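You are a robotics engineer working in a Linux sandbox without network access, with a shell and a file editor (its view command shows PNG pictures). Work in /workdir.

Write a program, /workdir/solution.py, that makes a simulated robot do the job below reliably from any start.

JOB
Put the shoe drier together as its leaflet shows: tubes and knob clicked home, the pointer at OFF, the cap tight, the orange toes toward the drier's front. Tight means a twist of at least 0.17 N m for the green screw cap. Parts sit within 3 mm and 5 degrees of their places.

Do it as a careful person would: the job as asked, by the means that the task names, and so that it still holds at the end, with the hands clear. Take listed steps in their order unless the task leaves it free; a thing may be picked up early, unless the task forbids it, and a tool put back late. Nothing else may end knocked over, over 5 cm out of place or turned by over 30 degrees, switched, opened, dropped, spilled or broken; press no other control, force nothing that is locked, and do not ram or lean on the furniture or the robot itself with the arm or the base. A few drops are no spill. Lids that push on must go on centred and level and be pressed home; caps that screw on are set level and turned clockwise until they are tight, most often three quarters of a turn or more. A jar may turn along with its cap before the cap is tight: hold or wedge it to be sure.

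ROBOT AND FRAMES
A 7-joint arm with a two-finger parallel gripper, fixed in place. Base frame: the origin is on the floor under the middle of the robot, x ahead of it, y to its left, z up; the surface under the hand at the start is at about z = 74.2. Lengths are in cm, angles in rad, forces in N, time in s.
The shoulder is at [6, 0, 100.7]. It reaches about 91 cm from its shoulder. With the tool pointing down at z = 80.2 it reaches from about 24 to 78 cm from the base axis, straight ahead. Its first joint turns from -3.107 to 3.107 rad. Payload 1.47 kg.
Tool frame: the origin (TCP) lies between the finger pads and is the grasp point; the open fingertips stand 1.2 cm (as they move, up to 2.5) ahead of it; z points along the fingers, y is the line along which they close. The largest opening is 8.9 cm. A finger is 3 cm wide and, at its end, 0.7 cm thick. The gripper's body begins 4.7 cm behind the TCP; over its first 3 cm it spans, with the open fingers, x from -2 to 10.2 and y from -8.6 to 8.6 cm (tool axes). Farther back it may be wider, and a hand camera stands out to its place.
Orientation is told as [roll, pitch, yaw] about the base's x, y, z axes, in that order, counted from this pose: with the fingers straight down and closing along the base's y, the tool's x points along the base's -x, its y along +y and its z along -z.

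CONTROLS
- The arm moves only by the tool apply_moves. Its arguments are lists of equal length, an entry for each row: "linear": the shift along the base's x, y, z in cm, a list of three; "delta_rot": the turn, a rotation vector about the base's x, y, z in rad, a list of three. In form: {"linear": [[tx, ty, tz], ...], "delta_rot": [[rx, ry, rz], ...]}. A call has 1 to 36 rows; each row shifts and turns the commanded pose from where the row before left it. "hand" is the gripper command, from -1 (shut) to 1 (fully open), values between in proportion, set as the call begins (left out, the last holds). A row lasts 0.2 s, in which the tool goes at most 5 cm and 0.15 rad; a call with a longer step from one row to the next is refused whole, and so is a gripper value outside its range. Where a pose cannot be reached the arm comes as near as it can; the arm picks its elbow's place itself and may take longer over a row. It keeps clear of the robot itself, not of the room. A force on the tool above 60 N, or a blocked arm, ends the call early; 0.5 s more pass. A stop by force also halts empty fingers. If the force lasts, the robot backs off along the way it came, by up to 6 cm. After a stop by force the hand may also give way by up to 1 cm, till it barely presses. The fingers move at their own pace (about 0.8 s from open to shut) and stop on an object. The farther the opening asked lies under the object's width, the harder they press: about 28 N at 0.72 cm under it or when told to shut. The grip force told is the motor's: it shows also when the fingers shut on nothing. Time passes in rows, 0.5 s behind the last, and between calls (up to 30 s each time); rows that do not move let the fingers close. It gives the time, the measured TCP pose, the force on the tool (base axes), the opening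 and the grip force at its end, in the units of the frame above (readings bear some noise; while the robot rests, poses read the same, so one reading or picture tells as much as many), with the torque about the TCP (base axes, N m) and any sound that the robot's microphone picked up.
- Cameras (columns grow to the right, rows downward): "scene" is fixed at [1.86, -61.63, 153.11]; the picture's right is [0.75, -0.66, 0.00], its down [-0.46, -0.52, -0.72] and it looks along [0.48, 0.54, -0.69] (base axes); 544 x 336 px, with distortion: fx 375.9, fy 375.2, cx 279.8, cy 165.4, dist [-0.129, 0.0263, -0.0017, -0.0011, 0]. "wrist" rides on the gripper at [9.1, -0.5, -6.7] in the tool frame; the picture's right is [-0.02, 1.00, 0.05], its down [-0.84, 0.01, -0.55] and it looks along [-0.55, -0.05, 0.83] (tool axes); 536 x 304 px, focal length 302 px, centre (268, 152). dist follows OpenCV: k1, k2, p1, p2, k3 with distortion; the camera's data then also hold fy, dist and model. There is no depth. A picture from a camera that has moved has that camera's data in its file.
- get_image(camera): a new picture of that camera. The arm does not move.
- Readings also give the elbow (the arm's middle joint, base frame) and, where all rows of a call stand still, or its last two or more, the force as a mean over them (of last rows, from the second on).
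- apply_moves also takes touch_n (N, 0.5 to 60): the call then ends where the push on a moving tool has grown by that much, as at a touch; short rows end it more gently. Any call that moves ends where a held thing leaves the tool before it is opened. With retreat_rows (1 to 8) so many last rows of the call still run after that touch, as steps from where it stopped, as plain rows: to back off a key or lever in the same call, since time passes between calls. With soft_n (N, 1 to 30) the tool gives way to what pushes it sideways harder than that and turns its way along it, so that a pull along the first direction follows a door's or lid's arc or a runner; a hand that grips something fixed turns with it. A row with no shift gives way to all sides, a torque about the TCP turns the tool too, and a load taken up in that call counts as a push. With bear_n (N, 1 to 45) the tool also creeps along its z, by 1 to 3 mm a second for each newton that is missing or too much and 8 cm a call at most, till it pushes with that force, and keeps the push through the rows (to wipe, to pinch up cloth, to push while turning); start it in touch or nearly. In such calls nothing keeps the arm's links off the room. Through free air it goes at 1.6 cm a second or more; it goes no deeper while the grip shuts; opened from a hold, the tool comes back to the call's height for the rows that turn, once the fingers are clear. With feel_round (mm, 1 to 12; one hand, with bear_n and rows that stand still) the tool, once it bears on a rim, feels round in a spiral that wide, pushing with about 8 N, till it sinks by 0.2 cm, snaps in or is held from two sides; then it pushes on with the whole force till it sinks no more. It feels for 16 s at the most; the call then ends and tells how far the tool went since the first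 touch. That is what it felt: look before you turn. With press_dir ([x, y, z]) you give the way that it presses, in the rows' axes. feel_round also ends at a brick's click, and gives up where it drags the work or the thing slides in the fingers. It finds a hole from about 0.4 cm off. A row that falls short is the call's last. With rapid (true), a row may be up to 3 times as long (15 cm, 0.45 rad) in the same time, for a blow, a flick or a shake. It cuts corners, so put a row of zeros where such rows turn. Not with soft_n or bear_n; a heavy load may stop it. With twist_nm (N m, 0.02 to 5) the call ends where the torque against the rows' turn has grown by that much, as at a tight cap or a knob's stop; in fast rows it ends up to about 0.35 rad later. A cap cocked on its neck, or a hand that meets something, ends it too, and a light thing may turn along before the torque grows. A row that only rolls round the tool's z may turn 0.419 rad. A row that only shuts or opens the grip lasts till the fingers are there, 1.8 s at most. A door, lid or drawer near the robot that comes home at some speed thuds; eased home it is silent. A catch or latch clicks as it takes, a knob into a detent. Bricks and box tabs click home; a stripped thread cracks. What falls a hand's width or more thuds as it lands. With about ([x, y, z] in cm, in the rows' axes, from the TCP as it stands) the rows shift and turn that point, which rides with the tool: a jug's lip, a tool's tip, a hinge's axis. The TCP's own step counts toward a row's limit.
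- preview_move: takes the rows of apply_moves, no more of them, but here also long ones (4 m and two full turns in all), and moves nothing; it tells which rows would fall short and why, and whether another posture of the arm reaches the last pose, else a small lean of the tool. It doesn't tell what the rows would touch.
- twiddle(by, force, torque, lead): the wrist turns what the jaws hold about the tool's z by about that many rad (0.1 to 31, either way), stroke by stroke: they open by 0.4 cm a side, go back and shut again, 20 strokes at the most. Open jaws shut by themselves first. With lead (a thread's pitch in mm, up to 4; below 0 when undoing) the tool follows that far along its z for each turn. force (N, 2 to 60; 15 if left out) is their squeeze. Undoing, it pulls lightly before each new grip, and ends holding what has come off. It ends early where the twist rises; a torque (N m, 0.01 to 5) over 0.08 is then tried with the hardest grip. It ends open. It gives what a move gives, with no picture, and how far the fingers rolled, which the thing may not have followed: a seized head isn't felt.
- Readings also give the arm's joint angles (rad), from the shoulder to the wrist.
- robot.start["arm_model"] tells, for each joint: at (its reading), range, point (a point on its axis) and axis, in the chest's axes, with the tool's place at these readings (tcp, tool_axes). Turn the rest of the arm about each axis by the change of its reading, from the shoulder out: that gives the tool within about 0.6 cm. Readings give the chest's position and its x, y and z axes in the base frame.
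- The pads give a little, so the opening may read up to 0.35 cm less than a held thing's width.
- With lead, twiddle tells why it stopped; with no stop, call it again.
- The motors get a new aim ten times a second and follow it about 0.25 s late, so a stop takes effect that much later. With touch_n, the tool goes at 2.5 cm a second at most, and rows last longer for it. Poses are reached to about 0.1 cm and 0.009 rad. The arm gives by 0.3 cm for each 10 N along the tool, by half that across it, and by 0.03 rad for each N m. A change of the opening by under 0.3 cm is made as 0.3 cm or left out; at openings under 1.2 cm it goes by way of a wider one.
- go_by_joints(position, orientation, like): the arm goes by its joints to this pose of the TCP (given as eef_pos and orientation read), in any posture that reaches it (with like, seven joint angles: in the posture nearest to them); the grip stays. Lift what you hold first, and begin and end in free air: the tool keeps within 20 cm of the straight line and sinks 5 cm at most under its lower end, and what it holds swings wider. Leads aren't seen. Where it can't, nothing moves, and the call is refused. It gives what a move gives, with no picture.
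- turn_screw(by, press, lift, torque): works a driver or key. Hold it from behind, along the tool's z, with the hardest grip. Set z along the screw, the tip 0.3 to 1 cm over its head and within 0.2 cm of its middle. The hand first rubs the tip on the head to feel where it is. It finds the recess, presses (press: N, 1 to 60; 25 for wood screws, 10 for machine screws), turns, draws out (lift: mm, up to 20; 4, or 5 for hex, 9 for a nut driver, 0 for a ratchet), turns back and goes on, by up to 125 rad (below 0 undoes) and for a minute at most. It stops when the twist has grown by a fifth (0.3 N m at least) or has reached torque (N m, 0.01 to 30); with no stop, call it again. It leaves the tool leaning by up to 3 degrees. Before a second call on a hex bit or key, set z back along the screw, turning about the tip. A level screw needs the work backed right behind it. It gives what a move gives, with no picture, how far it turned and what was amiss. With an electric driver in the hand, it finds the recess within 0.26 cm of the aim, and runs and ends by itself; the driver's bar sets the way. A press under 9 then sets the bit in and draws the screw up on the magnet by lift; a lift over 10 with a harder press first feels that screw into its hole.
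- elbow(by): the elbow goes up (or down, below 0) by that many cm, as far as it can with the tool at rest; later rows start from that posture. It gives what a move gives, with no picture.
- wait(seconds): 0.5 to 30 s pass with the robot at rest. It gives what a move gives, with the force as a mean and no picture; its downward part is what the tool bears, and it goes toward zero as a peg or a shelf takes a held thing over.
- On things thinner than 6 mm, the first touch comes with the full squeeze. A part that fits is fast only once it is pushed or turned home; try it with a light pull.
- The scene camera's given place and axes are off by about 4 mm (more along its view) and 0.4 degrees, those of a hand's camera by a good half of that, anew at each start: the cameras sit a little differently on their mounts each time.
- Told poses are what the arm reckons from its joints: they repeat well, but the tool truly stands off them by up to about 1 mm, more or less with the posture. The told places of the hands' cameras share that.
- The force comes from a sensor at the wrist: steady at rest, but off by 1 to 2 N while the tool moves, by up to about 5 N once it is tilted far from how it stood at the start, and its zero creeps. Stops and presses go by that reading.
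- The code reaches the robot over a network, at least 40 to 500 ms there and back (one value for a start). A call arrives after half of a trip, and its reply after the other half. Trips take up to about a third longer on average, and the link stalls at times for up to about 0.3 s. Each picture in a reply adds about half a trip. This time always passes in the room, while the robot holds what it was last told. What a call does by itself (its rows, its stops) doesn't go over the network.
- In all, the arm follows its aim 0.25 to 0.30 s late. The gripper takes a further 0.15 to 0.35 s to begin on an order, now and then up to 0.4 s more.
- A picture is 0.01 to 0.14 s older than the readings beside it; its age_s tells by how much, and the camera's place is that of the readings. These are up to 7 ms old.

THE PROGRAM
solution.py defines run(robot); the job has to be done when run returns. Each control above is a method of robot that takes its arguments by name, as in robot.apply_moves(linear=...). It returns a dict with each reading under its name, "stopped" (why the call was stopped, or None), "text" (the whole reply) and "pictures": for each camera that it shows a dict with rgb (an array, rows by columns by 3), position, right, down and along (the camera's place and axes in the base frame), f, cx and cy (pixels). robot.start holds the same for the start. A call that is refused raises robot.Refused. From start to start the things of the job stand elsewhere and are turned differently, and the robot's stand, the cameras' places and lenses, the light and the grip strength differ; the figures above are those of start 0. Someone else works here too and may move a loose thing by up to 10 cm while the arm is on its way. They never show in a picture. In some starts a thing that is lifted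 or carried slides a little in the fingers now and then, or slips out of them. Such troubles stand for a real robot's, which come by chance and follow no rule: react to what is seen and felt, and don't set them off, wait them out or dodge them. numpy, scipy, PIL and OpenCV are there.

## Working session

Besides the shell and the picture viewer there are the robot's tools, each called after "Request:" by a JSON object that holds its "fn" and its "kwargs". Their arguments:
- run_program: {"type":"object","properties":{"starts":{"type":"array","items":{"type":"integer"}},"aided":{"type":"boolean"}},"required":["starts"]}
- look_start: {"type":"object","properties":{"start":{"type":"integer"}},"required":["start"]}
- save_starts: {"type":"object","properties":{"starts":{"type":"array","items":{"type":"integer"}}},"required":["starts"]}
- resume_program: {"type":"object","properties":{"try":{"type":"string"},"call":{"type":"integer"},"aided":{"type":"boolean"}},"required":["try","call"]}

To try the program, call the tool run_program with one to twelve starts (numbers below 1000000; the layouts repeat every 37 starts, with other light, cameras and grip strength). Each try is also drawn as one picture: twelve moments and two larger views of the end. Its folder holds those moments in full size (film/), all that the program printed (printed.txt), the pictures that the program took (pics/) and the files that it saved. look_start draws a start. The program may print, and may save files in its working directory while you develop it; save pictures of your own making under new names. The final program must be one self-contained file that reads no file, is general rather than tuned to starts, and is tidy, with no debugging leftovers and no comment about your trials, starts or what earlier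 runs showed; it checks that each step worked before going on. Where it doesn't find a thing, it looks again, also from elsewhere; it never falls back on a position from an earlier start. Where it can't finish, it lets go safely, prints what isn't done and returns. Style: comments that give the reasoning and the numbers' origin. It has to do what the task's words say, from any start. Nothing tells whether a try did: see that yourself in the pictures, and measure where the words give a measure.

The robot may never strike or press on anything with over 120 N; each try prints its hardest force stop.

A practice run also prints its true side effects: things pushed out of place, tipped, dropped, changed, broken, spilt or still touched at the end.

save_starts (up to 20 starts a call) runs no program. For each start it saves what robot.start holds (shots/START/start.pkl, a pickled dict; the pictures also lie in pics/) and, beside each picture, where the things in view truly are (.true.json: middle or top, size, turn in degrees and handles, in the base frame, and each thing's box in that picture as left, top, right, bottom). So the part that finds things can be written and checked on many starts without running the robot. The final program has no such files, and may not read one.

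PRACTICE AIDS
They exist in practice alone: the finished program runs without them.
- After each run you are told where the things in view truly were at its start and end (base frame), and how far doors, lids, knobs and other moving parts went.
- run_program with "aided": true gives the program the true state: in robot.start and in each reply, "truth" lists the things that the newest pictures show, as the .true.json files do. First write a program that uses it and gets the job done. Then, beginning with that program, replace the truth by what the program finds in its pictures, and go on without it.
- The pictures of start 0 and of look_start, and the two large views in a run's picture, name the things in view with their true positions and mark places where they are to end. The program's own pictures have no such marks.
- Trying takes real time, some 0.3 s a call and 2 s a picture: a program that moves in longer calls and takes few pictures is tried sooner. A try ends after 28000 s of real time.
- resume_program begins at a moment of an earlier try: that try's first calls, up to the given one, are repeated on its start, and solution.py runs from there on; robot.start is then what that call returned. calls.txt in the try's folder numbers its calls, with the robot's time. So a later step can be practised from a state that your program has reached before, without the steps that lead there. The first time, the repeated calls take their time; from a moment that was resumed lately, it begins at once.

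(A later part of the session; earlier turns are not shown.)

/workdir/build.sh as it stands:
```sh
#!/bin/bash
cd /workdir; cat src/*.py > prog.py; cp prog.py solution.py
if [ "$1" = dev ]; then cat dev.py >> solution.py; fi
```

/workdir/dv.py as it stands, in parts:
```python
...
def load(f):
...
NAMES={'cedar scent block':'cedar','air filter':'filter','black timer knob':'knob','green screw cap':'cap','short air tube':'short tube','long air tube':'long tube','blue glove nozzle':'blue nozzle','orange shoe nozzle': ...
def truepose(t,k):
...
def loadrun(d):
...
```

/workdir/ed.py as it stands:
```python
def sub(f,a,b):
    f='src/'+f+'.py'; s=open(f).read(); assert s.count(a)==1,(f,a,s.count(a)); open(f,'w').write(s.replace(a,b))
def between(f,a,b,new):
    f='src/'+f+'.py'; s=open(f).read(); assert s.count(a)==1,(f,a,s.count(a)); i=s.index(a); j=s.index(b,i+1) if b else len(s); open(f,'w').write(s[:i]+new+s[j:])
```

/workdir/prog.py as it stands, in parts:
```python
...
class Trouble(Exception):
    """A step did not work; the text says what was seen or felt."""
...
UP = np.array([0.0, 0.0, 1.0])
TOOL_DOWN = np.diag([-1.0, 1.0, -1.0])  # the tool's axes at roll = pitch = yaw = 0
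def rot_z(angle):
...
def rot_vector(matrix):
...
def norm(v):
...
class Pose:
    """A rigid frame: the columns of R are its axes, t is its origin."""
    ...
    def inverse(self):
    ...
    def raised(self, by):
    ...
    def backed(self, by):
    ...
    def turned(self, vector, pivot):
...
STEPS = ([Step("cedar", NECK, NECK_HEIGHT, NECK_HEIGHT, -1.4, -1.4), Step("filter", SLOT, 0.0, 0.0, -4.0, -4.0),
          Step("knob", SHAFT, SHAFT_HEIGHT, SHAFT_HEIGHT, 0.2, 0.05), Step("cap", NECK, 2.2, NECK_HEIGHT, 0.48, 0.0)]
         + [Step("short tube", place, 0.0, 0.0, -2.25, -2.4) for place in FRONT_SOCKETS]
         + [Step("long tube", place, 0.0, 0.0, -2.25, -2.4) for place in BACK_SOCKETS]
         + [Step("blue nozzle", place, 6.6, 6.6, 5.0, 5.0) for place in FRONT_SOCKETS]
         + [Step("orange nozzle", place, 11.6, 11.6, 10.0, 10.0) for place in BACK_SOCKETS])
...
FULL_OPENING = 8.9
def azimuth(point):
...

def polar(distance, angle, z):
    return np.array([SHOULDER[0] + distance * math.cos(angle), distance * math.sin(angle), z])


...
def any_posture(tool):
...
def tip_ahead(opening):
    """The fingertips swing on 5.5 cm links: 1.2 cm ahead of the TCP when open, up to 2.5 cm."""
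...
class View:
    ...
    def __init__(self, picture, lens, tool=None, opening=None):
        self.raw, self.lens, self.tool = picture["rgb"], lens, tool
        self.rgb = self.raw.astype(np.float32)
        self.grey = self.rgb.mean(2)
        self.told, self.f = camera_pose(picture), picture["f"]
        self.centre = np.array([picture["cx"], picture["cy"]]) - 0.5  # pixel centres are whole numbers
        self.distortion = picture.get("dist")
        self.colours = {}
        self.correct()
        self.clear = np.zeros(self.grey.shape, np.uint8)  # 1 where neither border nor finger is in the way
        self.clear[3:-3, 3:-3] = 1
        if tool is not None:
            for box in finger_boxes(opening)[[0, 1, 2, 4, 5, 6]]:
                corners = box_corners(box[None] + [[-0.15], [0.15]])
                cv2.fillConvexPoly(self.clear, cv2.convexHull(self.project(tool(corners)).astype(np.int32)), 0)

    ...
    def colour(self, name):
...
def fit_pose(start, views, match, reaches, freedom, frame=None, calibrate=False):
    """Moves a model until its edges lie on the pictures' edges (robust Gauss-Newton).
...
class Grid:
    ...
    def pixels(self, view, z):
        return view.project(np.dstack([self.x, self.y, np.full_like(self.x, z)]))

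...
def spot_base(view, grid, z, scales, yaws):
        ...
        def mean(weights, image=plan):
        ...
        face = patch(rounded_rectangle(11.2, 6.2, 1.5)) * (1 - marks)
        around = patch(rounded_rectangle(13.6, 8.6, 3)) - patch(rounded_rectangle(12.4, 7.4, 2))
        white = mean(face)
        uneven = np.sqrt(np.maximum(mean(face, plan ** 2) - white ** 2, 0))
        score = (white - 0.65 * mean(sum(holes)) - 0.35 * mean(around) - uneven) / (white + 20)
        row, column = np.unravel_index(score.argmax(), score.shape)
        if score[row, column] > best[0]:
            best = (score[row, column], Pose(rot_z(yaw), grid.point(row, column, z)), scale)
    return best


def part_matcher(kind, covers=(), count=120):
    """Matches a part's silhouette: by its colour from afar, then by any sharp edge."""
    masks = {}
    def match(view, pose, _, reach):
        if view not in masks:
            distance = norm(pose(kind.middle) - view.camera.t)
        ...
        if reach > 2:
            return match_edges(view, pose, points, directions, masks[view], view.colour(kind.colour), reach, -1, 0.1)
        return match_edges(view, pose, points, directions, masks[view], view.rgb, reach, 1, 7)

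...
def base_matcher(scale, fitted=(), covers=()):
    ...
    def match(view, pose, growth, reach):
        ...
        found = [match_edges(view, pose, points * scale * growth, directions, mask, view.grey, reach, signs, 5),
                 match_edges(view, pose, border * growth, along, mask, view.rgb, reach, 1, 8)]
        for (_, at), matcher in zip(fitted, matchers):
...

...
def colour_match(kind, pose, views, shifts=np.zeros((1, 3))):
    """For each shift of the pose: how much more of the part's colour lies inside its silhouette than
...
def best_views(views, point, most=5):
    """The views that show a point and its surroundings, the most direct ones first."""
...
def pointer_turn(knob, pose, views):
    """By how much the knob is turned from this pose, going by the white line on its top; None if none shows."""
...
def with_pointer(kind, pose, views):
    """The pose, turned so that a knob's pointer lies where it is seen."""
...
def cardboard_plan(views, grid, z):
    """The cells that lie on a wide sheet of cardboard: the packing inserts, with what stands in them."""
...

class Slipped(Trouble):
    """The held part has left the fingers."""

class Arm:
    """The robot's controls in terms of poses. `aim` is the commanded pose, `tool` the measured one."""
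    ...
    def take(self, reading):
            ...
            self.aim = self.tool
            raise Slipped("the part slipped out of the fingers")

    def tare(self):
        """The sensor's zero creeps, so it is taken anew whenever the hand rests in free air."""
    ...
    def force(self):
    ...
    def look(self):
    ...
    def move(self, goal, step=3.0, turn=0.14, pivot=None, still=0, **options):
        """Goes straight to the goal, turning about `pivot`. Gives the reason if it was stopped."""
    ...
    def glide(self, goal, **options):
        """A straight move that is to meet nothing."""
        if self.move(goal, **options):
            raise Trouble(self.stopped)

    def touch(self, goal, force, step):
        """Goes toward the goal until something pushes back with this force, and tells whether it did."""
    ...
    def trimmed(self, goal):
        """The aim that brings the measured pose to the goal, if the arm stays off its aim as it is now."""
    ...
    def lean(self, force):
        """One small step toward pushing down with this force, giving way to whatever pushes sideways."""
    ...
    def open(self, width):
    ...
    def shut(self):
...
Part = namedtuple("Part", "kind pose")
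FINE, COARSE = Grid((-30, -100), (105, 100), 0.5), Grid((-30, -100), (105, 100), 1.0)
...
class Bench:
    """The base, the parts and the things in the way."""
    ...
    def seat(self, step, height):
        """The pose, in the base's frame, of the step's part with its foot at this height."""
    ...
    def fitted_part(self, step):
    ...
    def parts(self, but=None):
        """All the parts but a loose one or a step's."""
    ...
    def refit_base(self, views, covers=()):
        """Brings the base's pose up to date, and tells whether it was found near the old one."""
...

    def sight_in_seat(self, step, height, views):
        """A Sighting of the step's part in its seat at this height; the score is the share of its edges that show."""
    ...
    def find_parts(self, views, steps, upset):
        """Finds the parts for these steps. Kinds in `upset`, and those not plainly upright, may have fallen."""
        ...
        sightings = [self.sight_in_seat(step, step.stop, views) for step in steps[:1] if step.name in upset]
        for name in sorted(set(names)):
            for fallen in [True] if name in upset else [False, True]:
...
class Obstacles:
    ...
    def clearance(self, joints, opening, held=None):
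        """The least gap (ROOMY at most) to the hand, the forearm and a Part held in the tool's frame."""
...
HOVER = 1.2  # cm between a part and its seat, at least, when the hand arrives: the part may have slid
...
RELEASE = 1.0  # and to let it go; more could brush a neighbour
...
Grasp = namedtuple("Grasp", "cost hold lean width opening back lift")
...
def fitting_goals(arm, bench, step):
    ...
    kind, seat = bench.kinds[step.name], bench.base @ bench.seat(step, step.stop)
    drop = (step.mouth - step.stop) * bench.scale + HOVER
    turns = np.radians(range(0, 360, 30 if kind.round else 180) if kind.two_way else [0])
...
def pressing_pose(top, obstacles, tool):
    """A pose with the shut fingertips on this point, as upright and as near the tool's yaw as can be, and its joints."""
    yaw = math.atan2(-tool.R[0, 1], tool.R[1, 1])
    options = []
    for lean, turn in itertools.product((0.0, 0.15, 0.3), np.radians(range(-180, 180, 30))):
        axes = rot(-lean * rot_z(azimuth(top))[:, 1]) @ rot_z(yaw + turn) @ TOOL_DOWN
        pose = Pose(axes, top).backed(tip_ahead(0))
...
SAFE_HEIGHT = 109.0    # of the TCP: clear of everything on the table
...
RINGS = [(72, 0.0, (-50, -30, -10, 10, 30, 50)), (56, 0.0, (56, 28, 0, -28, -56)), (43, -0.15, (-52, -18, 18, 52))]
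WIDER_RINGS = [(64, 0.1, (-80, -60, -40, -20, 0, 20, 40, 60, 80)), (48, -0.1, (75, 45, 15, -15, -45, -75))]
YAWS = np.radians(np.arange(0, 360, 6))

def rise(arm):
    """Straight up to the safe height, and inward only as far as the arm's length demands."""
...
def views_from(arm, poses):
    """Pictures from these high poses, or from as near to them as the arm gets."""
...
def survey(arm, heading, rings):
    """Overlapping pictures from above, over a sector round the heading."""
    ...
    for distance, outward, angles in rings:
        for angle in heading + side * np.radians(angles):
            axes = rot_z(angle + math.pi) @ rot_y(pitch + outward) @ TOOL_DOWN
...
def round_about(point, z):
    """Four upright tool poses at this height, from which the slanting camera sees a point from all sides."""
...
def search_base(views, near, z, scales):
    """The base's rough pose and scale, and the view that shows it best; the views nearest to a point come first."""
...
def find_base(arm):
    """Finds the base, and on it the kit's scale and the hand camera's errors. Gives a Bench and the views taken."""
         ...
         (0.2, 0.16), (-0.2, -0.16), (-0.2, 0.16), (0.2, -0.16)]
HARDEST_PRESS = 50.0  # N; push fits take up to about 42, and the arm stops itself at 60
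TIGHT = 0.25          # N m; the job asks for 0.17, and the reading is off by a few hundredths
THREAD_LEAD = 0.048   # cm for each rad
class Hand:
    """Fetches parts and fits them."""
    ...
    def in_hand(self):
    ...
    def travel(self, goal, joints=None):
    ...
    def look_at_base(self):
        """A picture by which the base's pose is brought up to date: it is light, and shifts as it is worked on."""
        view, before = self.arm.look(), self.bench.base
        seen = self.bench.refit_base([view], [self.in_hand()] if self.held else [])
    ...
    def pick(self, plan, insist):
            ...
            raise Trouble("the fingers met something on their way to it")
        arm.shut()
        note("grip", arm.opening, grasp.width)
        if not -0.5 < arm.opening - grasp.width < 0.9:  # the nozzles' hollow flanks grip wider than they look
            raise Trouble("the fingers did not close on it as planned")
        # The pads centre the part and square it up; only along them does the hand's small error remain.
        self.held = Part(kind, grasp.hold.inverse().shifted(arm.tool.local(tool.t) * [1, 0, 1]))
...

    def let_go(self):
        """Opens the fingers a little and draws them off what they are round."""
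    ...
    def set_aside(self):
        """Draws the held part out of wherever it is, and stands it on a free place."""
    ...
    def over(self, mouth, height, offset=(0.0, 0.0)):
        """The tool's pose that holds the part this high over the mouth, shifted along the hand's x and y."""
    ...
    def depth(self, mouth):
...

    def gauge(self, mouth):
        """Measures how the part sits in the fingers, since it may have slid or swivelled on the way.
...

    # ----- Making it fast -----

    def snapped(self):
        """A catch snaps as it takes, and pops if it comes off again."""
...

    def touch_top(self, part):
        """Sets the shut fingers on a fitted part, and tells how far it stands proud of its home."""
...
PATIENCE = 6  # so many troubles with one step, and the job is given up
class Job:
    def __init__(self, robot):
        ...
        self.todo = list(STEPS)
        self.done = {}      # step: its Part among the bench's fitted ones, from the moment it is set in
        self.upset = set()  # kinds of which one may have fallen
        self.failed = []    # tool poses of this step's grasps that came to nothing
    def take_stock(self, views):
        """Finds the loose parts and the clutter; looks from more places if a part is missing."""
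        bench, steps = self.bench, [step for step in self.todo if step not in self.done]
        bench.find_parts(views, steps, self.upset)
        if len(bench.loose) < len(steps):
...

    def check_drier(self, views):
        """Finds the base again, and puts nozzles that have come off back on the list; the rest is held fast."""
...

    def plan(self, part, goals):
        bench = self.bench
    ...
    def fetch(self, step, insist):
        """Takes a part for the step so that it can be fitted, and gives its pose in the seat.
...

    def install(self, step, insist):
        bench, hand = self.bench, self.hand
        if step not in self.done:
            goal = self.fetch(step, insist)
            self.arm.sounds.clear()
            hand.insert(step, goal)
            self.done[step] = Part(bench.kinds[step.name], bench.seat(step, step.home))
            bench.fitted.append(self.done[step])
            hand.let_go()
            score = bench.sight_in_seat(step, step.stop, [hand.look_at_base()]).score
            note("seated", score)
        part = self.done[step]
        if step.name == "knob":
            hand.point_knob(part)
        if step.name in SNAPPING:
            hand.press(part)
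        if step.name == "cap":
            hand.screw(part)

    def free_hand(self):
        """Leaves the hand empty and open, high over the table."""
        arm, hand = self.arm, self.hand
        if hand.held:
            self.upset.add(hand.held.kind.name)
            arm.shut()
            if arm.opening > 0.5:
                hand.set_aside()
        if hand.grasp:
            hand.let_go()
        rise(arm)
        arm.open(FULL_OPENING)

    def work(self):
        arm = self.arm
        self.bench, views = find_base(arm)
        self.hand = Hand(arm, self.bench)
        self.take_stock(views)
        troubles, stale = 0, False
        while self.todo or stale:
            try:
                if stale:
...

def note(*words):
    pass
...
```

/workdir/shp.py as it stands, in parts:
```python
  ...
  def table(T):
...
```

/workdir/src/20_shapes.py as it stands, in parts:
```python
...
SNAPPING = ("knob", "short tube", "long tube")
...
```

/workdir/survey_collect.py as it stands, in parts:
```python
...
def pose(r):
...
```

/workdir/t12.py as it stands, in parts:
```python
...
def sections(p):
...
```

```bash
cd /workdir && cat > t14.py <<'E'
from dv import *
out=[]
for n in range(40):
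    p=pickle.load(open(f'shots/{n}/start.pkl','rb'))['pictures']['wrist']['rgb'].astype(np.float32)
    d=norm(np.diff(p,axis=1)); out.append((np.percentile(d,25),np.median(d),np.percentile(d,75)))
print(np.sort(np.array(out),0).T.round(1))
for d in ['010_start2','010_start13','010_start21','010_start6']:
    R=loadrun(d)[2:90]
    m=np.array([np.median(norm(np.diff(r.v.rgb,axis=1))) for r in R]); print(d,m.min(),np.median(m),m.max())
E
python3 t14.py; sed -n 1,40p t4.py
```

```text
[[1.  1.  1.4 1.4 1.4 1.4 1.4 1.4 1.4 1.4 1.4 1.4 1.4 1.4 1.4 1.4 1.4 1.4 1.4 1.4 1.7 1.7 1.7 1.7 1.7 1.7 2.  2.2 2.2 2.2 2.2 2.2 2.2 2.2 2.4 2.4 2.4 2.4 2.4 2.8]
 [1.7 1.7 1.7 2.  2.2 2.2 2.2 2.4 2.4 2.4 2.4 2.4 2.4 2.4 2.8 2.8 3.  3.  3.  3.  3.  3.  3.  3.  3.  3.3 3.3 3.5 3.7 3.7 3.7 3.7 3.7 4.  4.1 4.2 4.4 4.5 4.6 4.7]
 [3.7 3.7 3.7 4.1 4.1 4.1 4.1 4.1 4.1 4.7 4.7 4.7 4.7 4.9 4.9 4.9 4.9 5.1 5.2 5.5 5.8 5.8 5.8 6.  6.  6.4 6.4 6.4 6.6 6.7 6.7 7.1 7.5 7.5 7.7 7.7 7.8 7.8 8.1 8.4]]
010_start2 1.7320508 2.236068 2.4494898
010_start13 2.4494898 3.0 4.1231055
010_start21 2.4494898 2.828427 3.6055512
010_start6 2.236068 3.0 4.1231055
from dv import *
ims=[]
for f in sorted(glob.glob('runs/007*/log.pkl')):
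    V,lens,B,k,T=load(f); tz=B.t[2]-6*k; t0=time.time()
    K={n:Kind(n,k) for n in SECTIONS}; G=Grid((-25,-90),(100,95),.5); S=[]; C=cardboard_plan(V,G,tz+2*k); K2={n:Kind(n,k,0 if n in('cap','knob') else 1.2) for n in SECTIONS}
    for c,m in (('wood',8),('dark',16),('grey',30),('green',3),('blue',6),('orange',6)):
        for sp in colour_spots(V,c,G,[tz+2.8*k],m):
            on=C[tuple(np.round((sp[:2]-G.low)/G.cell).astype(int)[::-1])]; r=sorted([examine(kd,sp,V,[tz+k*2*on]) for kd in (K2 if on else K).values() if kd.colour==c ],key=lambda s:-s.score)
            if r[0].score: S.append((r[0],r[1].score if len(r)>1 else 0))
    out=[];fp=[];n=0
    for s,s2 in S:
        tt=[t for t in T if NAMES.get(t['name'])==s.kind.name and norm(truepose(t,k).t-s.pose.t)<1.5]
        if tt:
            p=truepose(tt[0],k); dy=0 if s.kind.round else np.degrees(wrap(2*(p.yaw-s.pose.yaw))/2 if s.kind.two_way else wrap(p.yaw-s.pose.yaw)); n+=1
            e=norm(p.t-s.pose.t)
            out.append('%s %.2f'%(s.kind.name[:3],s.score)+('/%.2f'%s2 if s2>s.score-.12 else '')+(' e%.1f,%d'%(e,dy) if e>.25 or abs(dy)>3 else ''))
        elif s.score>.45: fp.append('%s %.2f'%(s.kind.name[:3],s.score))
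    print(f[9:-8],n,'%.0fs'%(time.time()-t0),[o for o in out if 'fil' in o],'| FP',' '.join(x for x in fp if float(x[-4:])>.55),end='')
    t0=time.time(); G1=Grid((-25,-90),(100,95),1.); H=skyline(V,G1,tz,[(Solid(BASE_SECTIONS,k),B)]+[(K[NAMES[t['name']]],truepose(t,k)) for t in T if t['name'] in NAMES])
    im=cv2.resize(np.dstack([H*8]*3).astype(np.uint8),C.shape[::-1],interpolation=0); im[...,2]|=C*120
    for t in T:
        q=tuple(((np.array(t['centre'][:2])-G.low)*2).astype(int).tolist())
        if t['name'] in NAMES: cv2.circle(im,q,2,(0,255,0),-1)
        elif 'size' in t: cv2.polylines(im,[cv2.boxPoints((q,(2*t['size'][0],2*t['size'][1]),t['yaw'])).astype(np.int32)],True,(255,100,0))
    cv2.putText(im,f[9:-8],(3,14),0,.5,(0,0,255),1); ims.append(im)
    kn=[t for t in T if 'knob' in t['name']][0]; s=max([s for s,_ in S if s.kind.name=='knob'],key=lambda s:s.score); print('   ',round(time.time()-t0,1),'ptr',np.degrees(wrap(pointer_yaw(s.kind,s.pose,V)-np.radians(kn['yaw']))).round(1))
mont(ims,'v/a.png',6,1.2)
```

```bash
cd /workdir && python3 - <<'E'
from ed import *
sub('40_views',"        self.grey = self.rgb.mean(2)\n","        self.grey = self.rgb.mean(2)\n        self.faintest = 2 + 2.5 * np.median(norm(np.diff(self.rgb, axis=1)))  # a weaker edge may be mere grain\n")
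sub('40_views',"view.rgb, reach, 1, 7)","view.rgb, reach, 1, view.faintest)")
sub('40_views',"view.rgb, reach, 1, 8)]","view.rgb, reach, 1, view.faintest)]")
E
./build.sh; python3 t13.py 010_start13 010_start21; cat > t15.py <<'E'
from dv import *
import prog
from multiprocessing import Pool
def one(f):
    V,lens,B,k,T=load(f); b=Bench(B,k); S=[]
    old=prog.apart
    def ap(s,p,n):
        S[:]=s; return old(s,p,n)
    prog.apart=ap; t0=time.time()
    b.find_parts(V,STEPS,set()); prog.apart=old
    good={};fp=[]
    for s in S:
        if not s.score: continue
        tt=[i for i,t in enumerate(T) if NAMES.get(t['name'])==s.kind.name and norm(truepose(t,k).t-s.pose.t)<1.0 and s.pose.tilt<.3]
        if tt: good[tt[0]]=max(good.get(tt[0],(0,))[0],s.score),s.kind.name
        elif s.score>.55 and not any(norm(np.array(t['centre'][:2])-s.pose(s.kind.middle)[:2])<3 for t in T if t['name'] in NAMES): fp.append((round(s.score,2),s.kind.name[:3]))
    return f'{f[9:-8]} {V[3].faintest:.0f} {len(b.loose)} {time.time()-t0:.0f}s '+' '.join('%s %.2f'%(n[:3],s) for s,n in sorted(good.values())[:4])+' FP '+' '.join('%s %.2f'%(n,s) for s,n in sorted(fp)[::-1][:4])
with Pool(4) as p: print('\n'.join(p.map(one,sorted(glob.glob('runs/007*/log.pkl')))))
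E
nproc; python3 t15.py
```

```text
010_start13
  cedar fresh [0.94] there [0.96 0.97 0.98] absent []
  filter fresh [0.73] there [0.96 0.97 0.97 0.98 0.99] absent []
  knob fresh [0.97] there [0.91 0.94 0.95 0.97 0.98] absent []
  cap fresh [1.] there [0.93 0.97 0.97 0.97 0.97] absent [0.18 0.23 0.24 0.33]
  short tube fresh [0.88 0.94] there [0.79 0.86 0.88 0.89 0.91] absent [0.3  0.32]
  long tube fresh [0.94 0.99] there [0.88 0.88 0.88 0.9  0.93] absent [0.38 0.38 0.4  0.46 0.5 ]
  blue nozzle fresh [0.87] there [0.88 0.96 0.96 0.97 0.98] absent [0.51 0.53 0.59 0.59 0.7 ]
  orange nozzle fresh [] there [] absent [0.45 0.45 0.47 0.56 0.63]
010_start21
  cedar fresh [0.94] there [0.94 0.94 0.96 0.99 0.99] absent []
  filter fresh [0.72] there [0.56 0.73 0.82 0.97 0.99] absent [0.51 0.77 0.89 0.92 0.99]
  knob fresh [0.98] there [0.99 0.99 0.99 1.   1.  ] absent [0.02 0.05 0.06 0.21 0.25]
  cap fresh [0.94] there [0.92 0.92 0.98 0.98 0.98] absent [0.25 0.26 0.26 0.28 0.37]
  short tube fresh [0.94 0.99] there [0.89 0.93 0.95 0.95 0.96] absent [0.5  0.52 0.58 0.6  0.6 ]
  long tube fresh [1.   0.96] there [0.88 0.89 0.91 0.91 0.92] absent [0.43 0.44 0.47 0.51 0.63]
  blue nozzle fresh [0.96 0.96] there [0.85 0.96 0.96 0.97 0.98] absent [0.27 0.31 0.36 0.38 0.48]
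  orange nozzle fresh [0.88] there [0.93 0.94 0.98 0.99] absent [0.35 0.41 0.43 0.48 0.54]
2
start0 10 12 18s fil 0.79 kno 0.84 sho 0.85 lon 0.88 FP kno 0.61 kno 0.60 fil 0.59 kno 0.57
start13 10 12 18s fil 0.78 sho 0.82 lon 0.84 sho 0.85 FP kno 0.64 kno 0.60 kno 0.55
start19 10 12 60s sho 0.74 kno 0.77 sho 0.80 lon 0.81 FP sho 0.60 kno 0.59 kno 0.59 kno 0.57
start2 8 12 65s lon 0.74 sho 0.78 kno 0.80 lon 0.80 FP 
start21 10 12 19s cap 0.77 lon 0.81 lon 0.82 fil 0.84 FP kno 0.58 kno 0.56
start24 10 12 20s fil 0.79 ced 0.84 sho 0.85 kno 0.85 FP kno 0.59
start3 13 12 71s ora 0.66 lon 0.80 blu 0.81 sho 0.82 FP kno 0.59 kno 0.56 kno 0.56
start34 12 12 22s fil 0.80 sho 0.80 sho 0.83 lon 0.86 FP kno 0.64 kno 0.61 kno 0.59 kno 0.58
start4 11 12 60s ced 0.69 lon 0.74 sho 0.78 blu 0.79 FP ced 0.66 lon 0.60 lon 0.59
start5 7 12 19s sho 0.78 lon 0.82 fil 0.84 lon 0.85 FP kno 0.62 kno 0.61 kno 0.60 kno 0.56
start6 9 12 63s ora 0.72 lon 0.77 cap 0.80 sho 0.80 FP kno 0.65 kno 0.62 kno 0.61 kno 0.60
start8 8 12 21s sho 0.79 ora 0.80 fil 0.80 ced 0.81 FP kno 0.59 kno 0.59 fil 0.59 kno 0.57
```

```bash
cd /workdir && python3 - <<'E'
from ed import *
between('60_arm','class Slipped','class Arm','')
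sub('60_arm','raise Slipped(','raise Trouble(')
sub('85_survey',"for angle in heading + side * np.radians(angles):","for angle in np.clip(heading + side * np.radians(angles), -WIDEST, WIDEST):")
sub('85_survey',"YAWS = np","WIDEST = 1.8  # rad to either side; farther round, the hand would be behind the robot\nYAWS = np")
between('70_bench',"    def sight_in_seat","        for name in sorted(set(names)):",'''    def looks_seated(self, step, views):
        """Whether the views show the step's part where it is taken to be.

        From above, an empty seat has much the same outline as its part, so a nozzle is told by its colour.
        """
        shown, pose = self.seated[step.name], self.fitted_part(step).pose
        views = best_views(views, pose(shown.middle)) or views
        if "nozzle" in step.name:
            note("in seat", colour_match(shown, pose, views)[0])
            return colour_match(shown, pose, views)[0] > 0.45
        fit = fit_pose(pose, views, part_matcher(shown, self.parts(but=step)), (4, 2, 1.5), (0.05, 0.05, 0.2, 0, 0, 0))
        note("in seat", fit.support, fit.pose.t - pose.t)
        return fit.support > 0.5

    def find_parts(self, views, steps, upset):
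        """Finds the parts for these steps. Kinds in `upset`, and those not plainly upright, may have fallen."""
        self.inserts = cardboard_plan(views, FINE, self.insert_top)
        self.loose, names, sightings = [], [step.name for step in steps], []
''')
between('88_hand',"ASIDE =","HARDEST_PRESS",'''# The seats' chamfers take a part from about 0.15 cm off, and the arm lands up to 0.1 cm off its aim. Further
# tries go mostly along the hand's x, which the camera sees worst and the fingers do not fix.
TRIES = [[(0, 0), (0, 0), (0.17, 0), (-0.17, 0)],
         [(0, 0), (0, 0.15), (0, -0.15), (0.34, 0), (-0.34, 0)],
         [(0, 0), (0.2, 0.15), (-0.2, -0.15), (-0.2, 0.15), (0.2, -0.15)]]
''')
sub('88_hand',"TIGHT = 0.25  ","TIGHT = 0.3   ")
between('88_hand',"        view, before = self.arm.look(), self.bench.base","        return view",'''        view = self.arm.look()
        if not self.bench.refit_base([view], [self.in_hand()] if self.held else []):
            raise Trouble("the base is no longer where it was seen")
''')
sub('88_hand',"if not -0.5 < arm.opening - grasp.width < 0.9:  # the nozzles' hollow flanks grip wider than they look","if abs(arm.opening - grasp.width) > 0.8:  # on a nozzle's curved flanks the pads may bear elsewhere")
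between('88_hand',"    def gauge(","    # ----- Making it fast",'''    def gauge(self, ledge, aside):
        """Measures how the part sits in the fingers, since it may have slid or swivelled on the way.

        The slanting camera cannot tell a slide along the fingers from a shift across them, so the part is
        first lowered onto its seat's rim, which gives its height. It is set `aside` toward one finger,
        where the touch cannot swivel it.
        """
        arm, kind = self.arm, self.held.kind
        if arm.touch(arm.trimmed(self.over(ledge, 0.6, aside)), 3, step=0.15):
            arm.glide(arm.aim.raised(0.5))
        view = self.look_at_base()
        arm.glide(arm.trimmed(self.over(ledge, -self.depth(ledge), aside)))
        if not arm.touch(arm.aim.raised(-1.8), 2.5, step=0.1):
            raise Trouble("the rim of its seat was not felt")
        note("touch", -self.depth(ledge))
        felt = view.tool @ arm.tool.inverse() @ self.in_hand().pose.raised(self.depth(ledge))
        arm.glide(arm.aim.raised(0.7))
        # A wide search finds a swivelled part but may be misled by shadows; the better fit counts.
        fits = [fit_pose(felt, [view], part_matcher(kind, count=400), reaches,
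                         (0.1, 0.06, 0.01, 0.003, swivel * (0.3 if kind.round else 1), 0.003), view.tool.backed(-1))
                for reaches, swivel in (((2, 2, 1.5), 0.02), ((14, 10, 7, 5, 3, 2, 1.5), 0.08))]
        fit = max(fits, key=lambda f: f.support)
        note("held", np.array([f.support for f in fits]), (fit.pose.t - felt.t)[:3] @ view.tool.R[:, :2], rot_vector(fit.pose.R @ felt.R.T) @ view.tool.R[:, 1])
        pose = with_pointer(kind, fit.pose if fit.support > 0.6 else felt, [view])
        self.held = Part(kind, view.tool.inverse() @ pose)

    def sink(self, mouth, depth):
        """Lowers the part for as long as it gets on under a light push, and tells whether that is this deep."""
        arm, reached = self.arm, 0.0
        while True:
            arm.touch(arm.aim.raised(self.depth(mouth) - depth - 0.5), 5, step=0.15)
            note("sink", self.depth(mouth) - depth, ((self.in_hand().pose.t - (self.bench.base @ mouth).t) * [1, 1, 0]) @ arm.tool.R[:, :2])
            if self.depth(mouth) > max(depth - 0.2, 0.6 * depth):
                return True
            if self.depth(mouth) < reached + 0.07:
                return False
            reached = self.depth(mouth)
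            arm.lean(10)  # it has caught on the chamfer or rubs in the hole: let that guide it
            arm.lean(10)

    def insert(self, step, goal):
        arm, bench = self.arm, self.bench
        mouth, ledge = (Pose(bench.base.R.T @ goal.R, bench.seat(step, z).t) for z in (step.mouth, step.rim))
        aside = (0.0, 1.0 if step.name == "cap" else 0.6)  # the cap has 0.45 cm of play round the cedar block
        high = self.over(ledge, 3.0, aside)
        self.travel(high if any_posture(high) is not None else self.over(ledge, HOVER, aside))
        for offsets in TRIES:
            self.look_at_base()
            self.gauge(ledge, aside)
            arm.glide(arm.trimmed(self.over(ledge, 0.5)), still=2)
            arm.tare()
            self.look_at_base()
            for offset in offsets:
                start = arm.trimmed(self.over(mouth, 0.35, offset))
                if start.t[2] > arm.aim.t[2]:
                    arm.glide(arm.aim.raised(start.t[2] + 0.2 - arm.aim.t[2]), step=0.5)
                if not arm.touch(start, 4, step=0.2) and self.sink(mouth, (step.mouth - step.stop) * bench.scale):
                    return
            arm.glide(arm.aim.raised(self.depth(ledge) + HOVER), step=0.5)
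            arm.glide(arm.trimmed(self.over(ledge, HOVER, aside)))
        raise Trouble("it does not go into its seat")

''')
between('88_hand',"    def touch_top(",None,'''    def touch_top(self, step):
        """Sets the shut fingers on the step's part, and tells how far it stands proud of its home; None if
        there is no part to be felt."""
        arm, bench = self.arm, self.bench
        top = bench.base(bench.seat(step, step.home).t) + bench.kinds[step.name].height * UP
        tool, joints = pressing_pose(top, bench.obstacles(but=step), arm.aim)
        self.travel(tool.raised(HOVER), joints)
        arm.shut()
        arm.tare()
        felt = arm.touch(arm.trimmed(tool.raised(-0.6)), 3, step=0.15)
        note("top", arm.tool.t[2] - tool.t[2])
        return arm.tool.t[2] - tool.t[2] if felt else None

    def feels_seated(self, step, height):
        """Whether the step's part is there, and no higher than this."""
        proud = self.touch_top(step)
        self.arm.glide(self.arm.aim.raised(3))
        return proud is not None and proud < (height - step.home) * self.bench.scale + 0.27

    def press(self, step):
        """Pushes on the part's top, harder and harder, until it snaps in."""
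        arm = self.arm
        if self.touch_top(step) is None:
            raise Trouble("it is not felt in its seat")
        clear = arm.aim.raised(3)
        for _ in range(24):
            if self.snapped() or arm.force[2] > HARDEST_PRESS - 2:
                break
            arm.lean(HARDEST_PRESS)
        note("pressed", arm.force.round(), arm.sounds)
        arm.glide(clear, step=0.5)
        if not self.snapped():
            raise Trouble("it did not click home")

    def straddle(self, step, tips):
        """Brings the upright, open fingers round the step's round part, their tips this high over its foot."""
        arm, (kind, pose) = self.arm, self.bench.fitted_part(step)
        width = 2 * kind.sections[0, 1]
        tool = Pose(rot_z(hand_yaw(arm.aim)) @ TOOL_DOWN, pose.t).raised(tips + tip_ahead(width))
        self.grasp = Grasp(0, None, 0, width, width + RELEASE, kind.height - tips + 1.5, 0)
        arm.open(width + RELEASE)
        arm.glide(arm.trimmed(tool.raised(arm.tool.t[2] - tool.t[2])))
        if arm.touch(arm.trimmed(tool), 6, step=0.4):
            raise Trouble("the fingers met something on their way to it")

    def room_to_turn(self, step, sign):
        """How far the upright hand can turn about the step's part, clockwise (sign -1) or the other way."""
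        arm, obstacles = self.arm, self.bench.obstacles(but=step)

        def free(turn):
            joints = arm.joints - sign * turn * np.eye(7)[6]  # the last joint turns against the hand's yaw
            inward = abs(joints[6]) < max(1.7, abs(arm.joints[6]))
            return inward and obstacles.clearance(joints, self.grasp.opening) > 0.1

        return max(itertools.takewhile(free, np.arange(0.1, 4.7, 0.1)), default=0.0)

    def point_knob(self, step):
        """Checks the pointer while the knob still sits loose on its shaft, and turns it to OFF."""
        arm, bench = self.arm, self.bench
        for tolerance in np.radians([1.5, 1.5, 2.5, 3.5]):
            view = self.look_at_base()
            off = pointer_turn(*bench.fitted_part(step), [view])
            note("pointer", off and np.degrees(off))
            if off is None:
                raise Trouble("its pointer is not to be seen")
            if abs(off) < tolerance:
                return
            self.straddle(step, 0.5)
            self.grip()
            arm.glide(arm.aim.turned(-off * UP, arm.aim.t), turn=0.05)
            self.let_go()
        raise Trouble("its pointer does not stay at OFF")

    def screw(self, step):
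        """Screws the cap down stroke by stroke, and tightens it."""
        arm = self.arm
        self.straddle(step, 0.75)
        clockwise = self.room_to_turn(step, -1)
        stroke = min(clockwise + self.room_to_turn(step, 1), 3.0)
        if stroke < 0.5:
            raise Trouble("there is no room to turn it")
        start = arm.aim.turned(max(0.0, stroke - clockwise) * UP, arm.aim.t)
        for _ in range(math.ceil(20 / stroke)):  # the thread is less than two turns long
            arm.glide(start, still=2)
            arm.tare()
            self.grip()
            arm.lean(7)
            end = arm.aim.turned(-stroke * UP, arm.aim.t).raised(-THREAD_LEAD * stroke)
            if arm.move(end, turn=0.1, twist_nm=0.1) and self.tighten():
                break
            arm.open(self.grasp.opening)
        else:
            raise Trouble("it does not get tight")
        self.let_go()
        if not self.feels_seated(step, step.home):
            raise Trouble("it is tight but not down")

    def tighten(self):
        """Turns on in small steps, as a stopped stroke springs back. Pushing down keeps the base from turning along."""
        arm, twists = self.arm, []
        for _ in range(3):
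            arm.lean(14)
        while len(twists) < 24 and max(twists, default=0) < TIGHT:
            arm.glide(arm.aim.turned(-0.025 * UP, arm.tool.t), still=2)
            twists.append(arm.twist)
        note("twists", np.array(twists))
        return twists[-1] >= TIGHT or np.mean(twists[-4:]) > 0.21  # pads that slip short of TIGHT have done enough


''')
between('88_hand',"        arm.shut()\n        note(\"grip\"","        # The pads centre",'''        self.grip()
''')
sub('88_hand',"    def let_go(self):",'''    def grip(self):
        self.arm.shut()
        note("grip", self.arm.opening - self.grasp.width)
        if abs(self.arm.opening - self.grasp.width) > 0.8:  # on a nozzle's curved flanks the pads may bear elsewhere
            raise Trouble("the fingers did not close on it as planned")

    def let_go(self):''')
sub('30_armmodel',"def polar(",'''def hand_yaw(tool):
    return math.atan2(-tool.R[0, 1], tool.R[1, 1])


def polar(''')
sub('80_grasps',"    yaw = math.atan2(-tool.R[0, 1], tool.R[1, 1])\n","")
sub('80_grasps',"rot_z(yaw + turn)","rot_z(hand_yaw(tool) + turn)")
sub('80_grasps',"drop = (step.mouth - step.stop)","drop = (step.rim - step.stop)")
sub('80_grasps',"    return best\n\n\n\n","    return best\n\n\n")

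sub('90_job',"        self.done = {}      # step: its Part among the bench's fitted ones, from the moment it is set in\n","")
sub('90_job',"if step not in self.done]\n        bench.find","if step not in self.bench.fitted]\n        bench.find")
between('90_job',"    def check_drier","    def plan(",'''    def find_drier(self, views):
        """Finds the base again, wherever it may have been moved."""
        bench = self.bench
        if bench.refit_base(best_views(views, bench.base.t) or views):
            return
        known, bench.base = bench.base, search_base(views, bench.base.t, bench.base.t[2], [bench.scale])[0]
        if not bench.refit_base(best_views(views, bench.base.t) or views):
            bench.base = known
            raise Trouble("the drier's base is not to be seen")

    def check_nozzles(self):
        """Looks at the drier from all sides. Only the nozzles are not held fast, so only they can have come off."""
        bench = self.bench
        views = views_from(self.arm, round_about(bench.base.t, SAFE_HEIGHT + 6))
        self.find_drier(views)
        for step in [step for step in bench.fitted if "nozzle" in step.name]:
            if not bench.looks_seated(step, views):
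                self.forget(step)
        return views

    def forget(self, step):
        """The step's part is not in its seat after all."""
        del self.bench.fitted[step]
        self.todo = [other for other in STEPS if other in self.todo or other is step]
        self.upset.add(step.name)

    def recover(self, turn):
        """After a trouble nothing is taken for granted: everything is looked for anew, `turn` rad farther round."""
        arm, bench = self.arm, self.bench
        self.free_hand()
        views = survey(arm, azimuth(bench.base.t) + turn, RINGS)
        self.find_drier(views)
        views += self.check_nozzles()
        for step in [step for step in self.todo if step.name in self.upset][:1]:  # it may have dropped into its seat
            bench.fitted[step] = step.stop
            if not (bench.looks_seated(step, views[-4:])
                    and ("nozzle" in step.name or self.hand.feels_seated(step, step.stop))):
                self.forget(step)
        self.take_stock(views)

''')
between('90_job',"    def install","def note",'''    def install(self, step, insist):
        bench, hand = self.bench, self.hand
        if step not in bench.fitted:
            goal = self.fetch(step, insist)
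            self.arm.sounds.clear()
            hand.insert(step, goal)
            bench.fitted[step] = step.stop
            hand.let_go()
            if not bench.looks_seated(step, [hand.look_at_base()]):
                raise Trouble("it is not seen in its seat")
        if step.name == "knob":
            hand.point_knob(step)
        if step.name in SNAPPING:
            hand.press(step)
        if step.name == "cap":
            hand.screw(step)
        bench.fitted[step] = step.home

    def free_hand(self):
        """Leaves the hand empty and open, high over the table."""
        arm, hand = self.arm, self.hand
        if hand.held:
            arm.shut()
            if arm.opening > 0.5:
                hand.set_aside()
        if hand.grasp:
            hand.let_go()
        rise(arm)
        arm.open(FULL_OPENING)

    def work(self):
        self.bench, views = find_base(self.arm)
        self.hand = Hand(self.arm, self.bench)
        self.take_stock(views)
        troubles = 0
        while troubles < PATIENCE:
            try:
                if troubles:
                    self.recover(0.12 * (troubles % 3 - 1))
                while self.todo:
                    self.install(self.todo[0], insist=troubles > 1)
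                    self.todo.pop(0)
                    troubles, self.failed = 0, []
                self.free_hand()
                self.check_nozzles()
                if not self.todo:
                    return
                raise Trouble("it has come off again")
            except Trouble as trouble:
                print(f"{self.todo[0].name if self.todo else 'last look'}: {trouble}")
                note("TROUBLE", trouble)
                troubles += 1
                self.upset.update(step.name for step in self.todo[:1])
        self.free_hand()


''')
sub('90_job',"for step in [step for step in self.todo if step.name in self.upset][:1]:  # it may have dropped into its seat","for step in self.todo[:1]:  # its part may sit in the seat, if only by having dropped into it")
E
./build.sh dev; python3 -c "import solution"; grep -n "sight_in_seat\|self.done\|ASIDE" src/*.py
```

```text
(no output)
```

```bash
cd /workdir && python3 - <<'E'
from ed import *
sub('88_hand',"return proud is not None and proud < (height","return proud is not None and -0.3 < proud < (height")
sub('88_hand','''            for offset in offsets:
                start = arm.trimmed(self.over(mouth, 0.35, offset))
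                if start.t[2] > arm.aim.t[2]:
                    arm.glide(arm.aim.raised(start.t[2] + 0.2 - arm.aim.t[2]), step=0.5)
''','''            for again, offset in enumerate(offsets):
                start = arm.trimmed(self.over(mouth, 0.35, offset))  # trimmed by where the last try landed
                if again:
                    arm.glide(arm.aim.raised(max(0.4, start.t[2] + 0.2 - arm.aim.t[2])), step=0.5)
''')
sub('90_job','''        troubles = 0
        while troubles < PATIENCE:
            try:''','''        troubles = 0
        for _ in range(4 * PATIENCE):
            try:''')
sub('90_job','''                self.upset.update(step.name for step in self.todo[:1])
''','''                self.upset.update(step.name for step in self.todo[:1])
                if troubles == PATIENCE:
                    break
''')
E
cat > nt.sh <<'E'
#!/bin/bash
# compact notes of a run
grep '^#' runs/$1/trace.txt | grep -vE '^# base (0\.[7-9]|1\.)' | sed -E 's/^# //; s/ +/ /g; s/\[ /[/g; s/ \]/]/g; s/([0-9]\.[0-9][0-9])[0-9]+/\1/g; s/np.float64//g; s/^stock.*/stock/; s/^REFUSED ([a-z_]+).*/REFUSED \1/; s/([^0-9])0\./\1./g' | tr '\n' '|' | sed 's/|PLAN/\nPLAN/g'; echo
E
./build.sh dev; python3 -c "import solution"
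```

```text
(no output)
```

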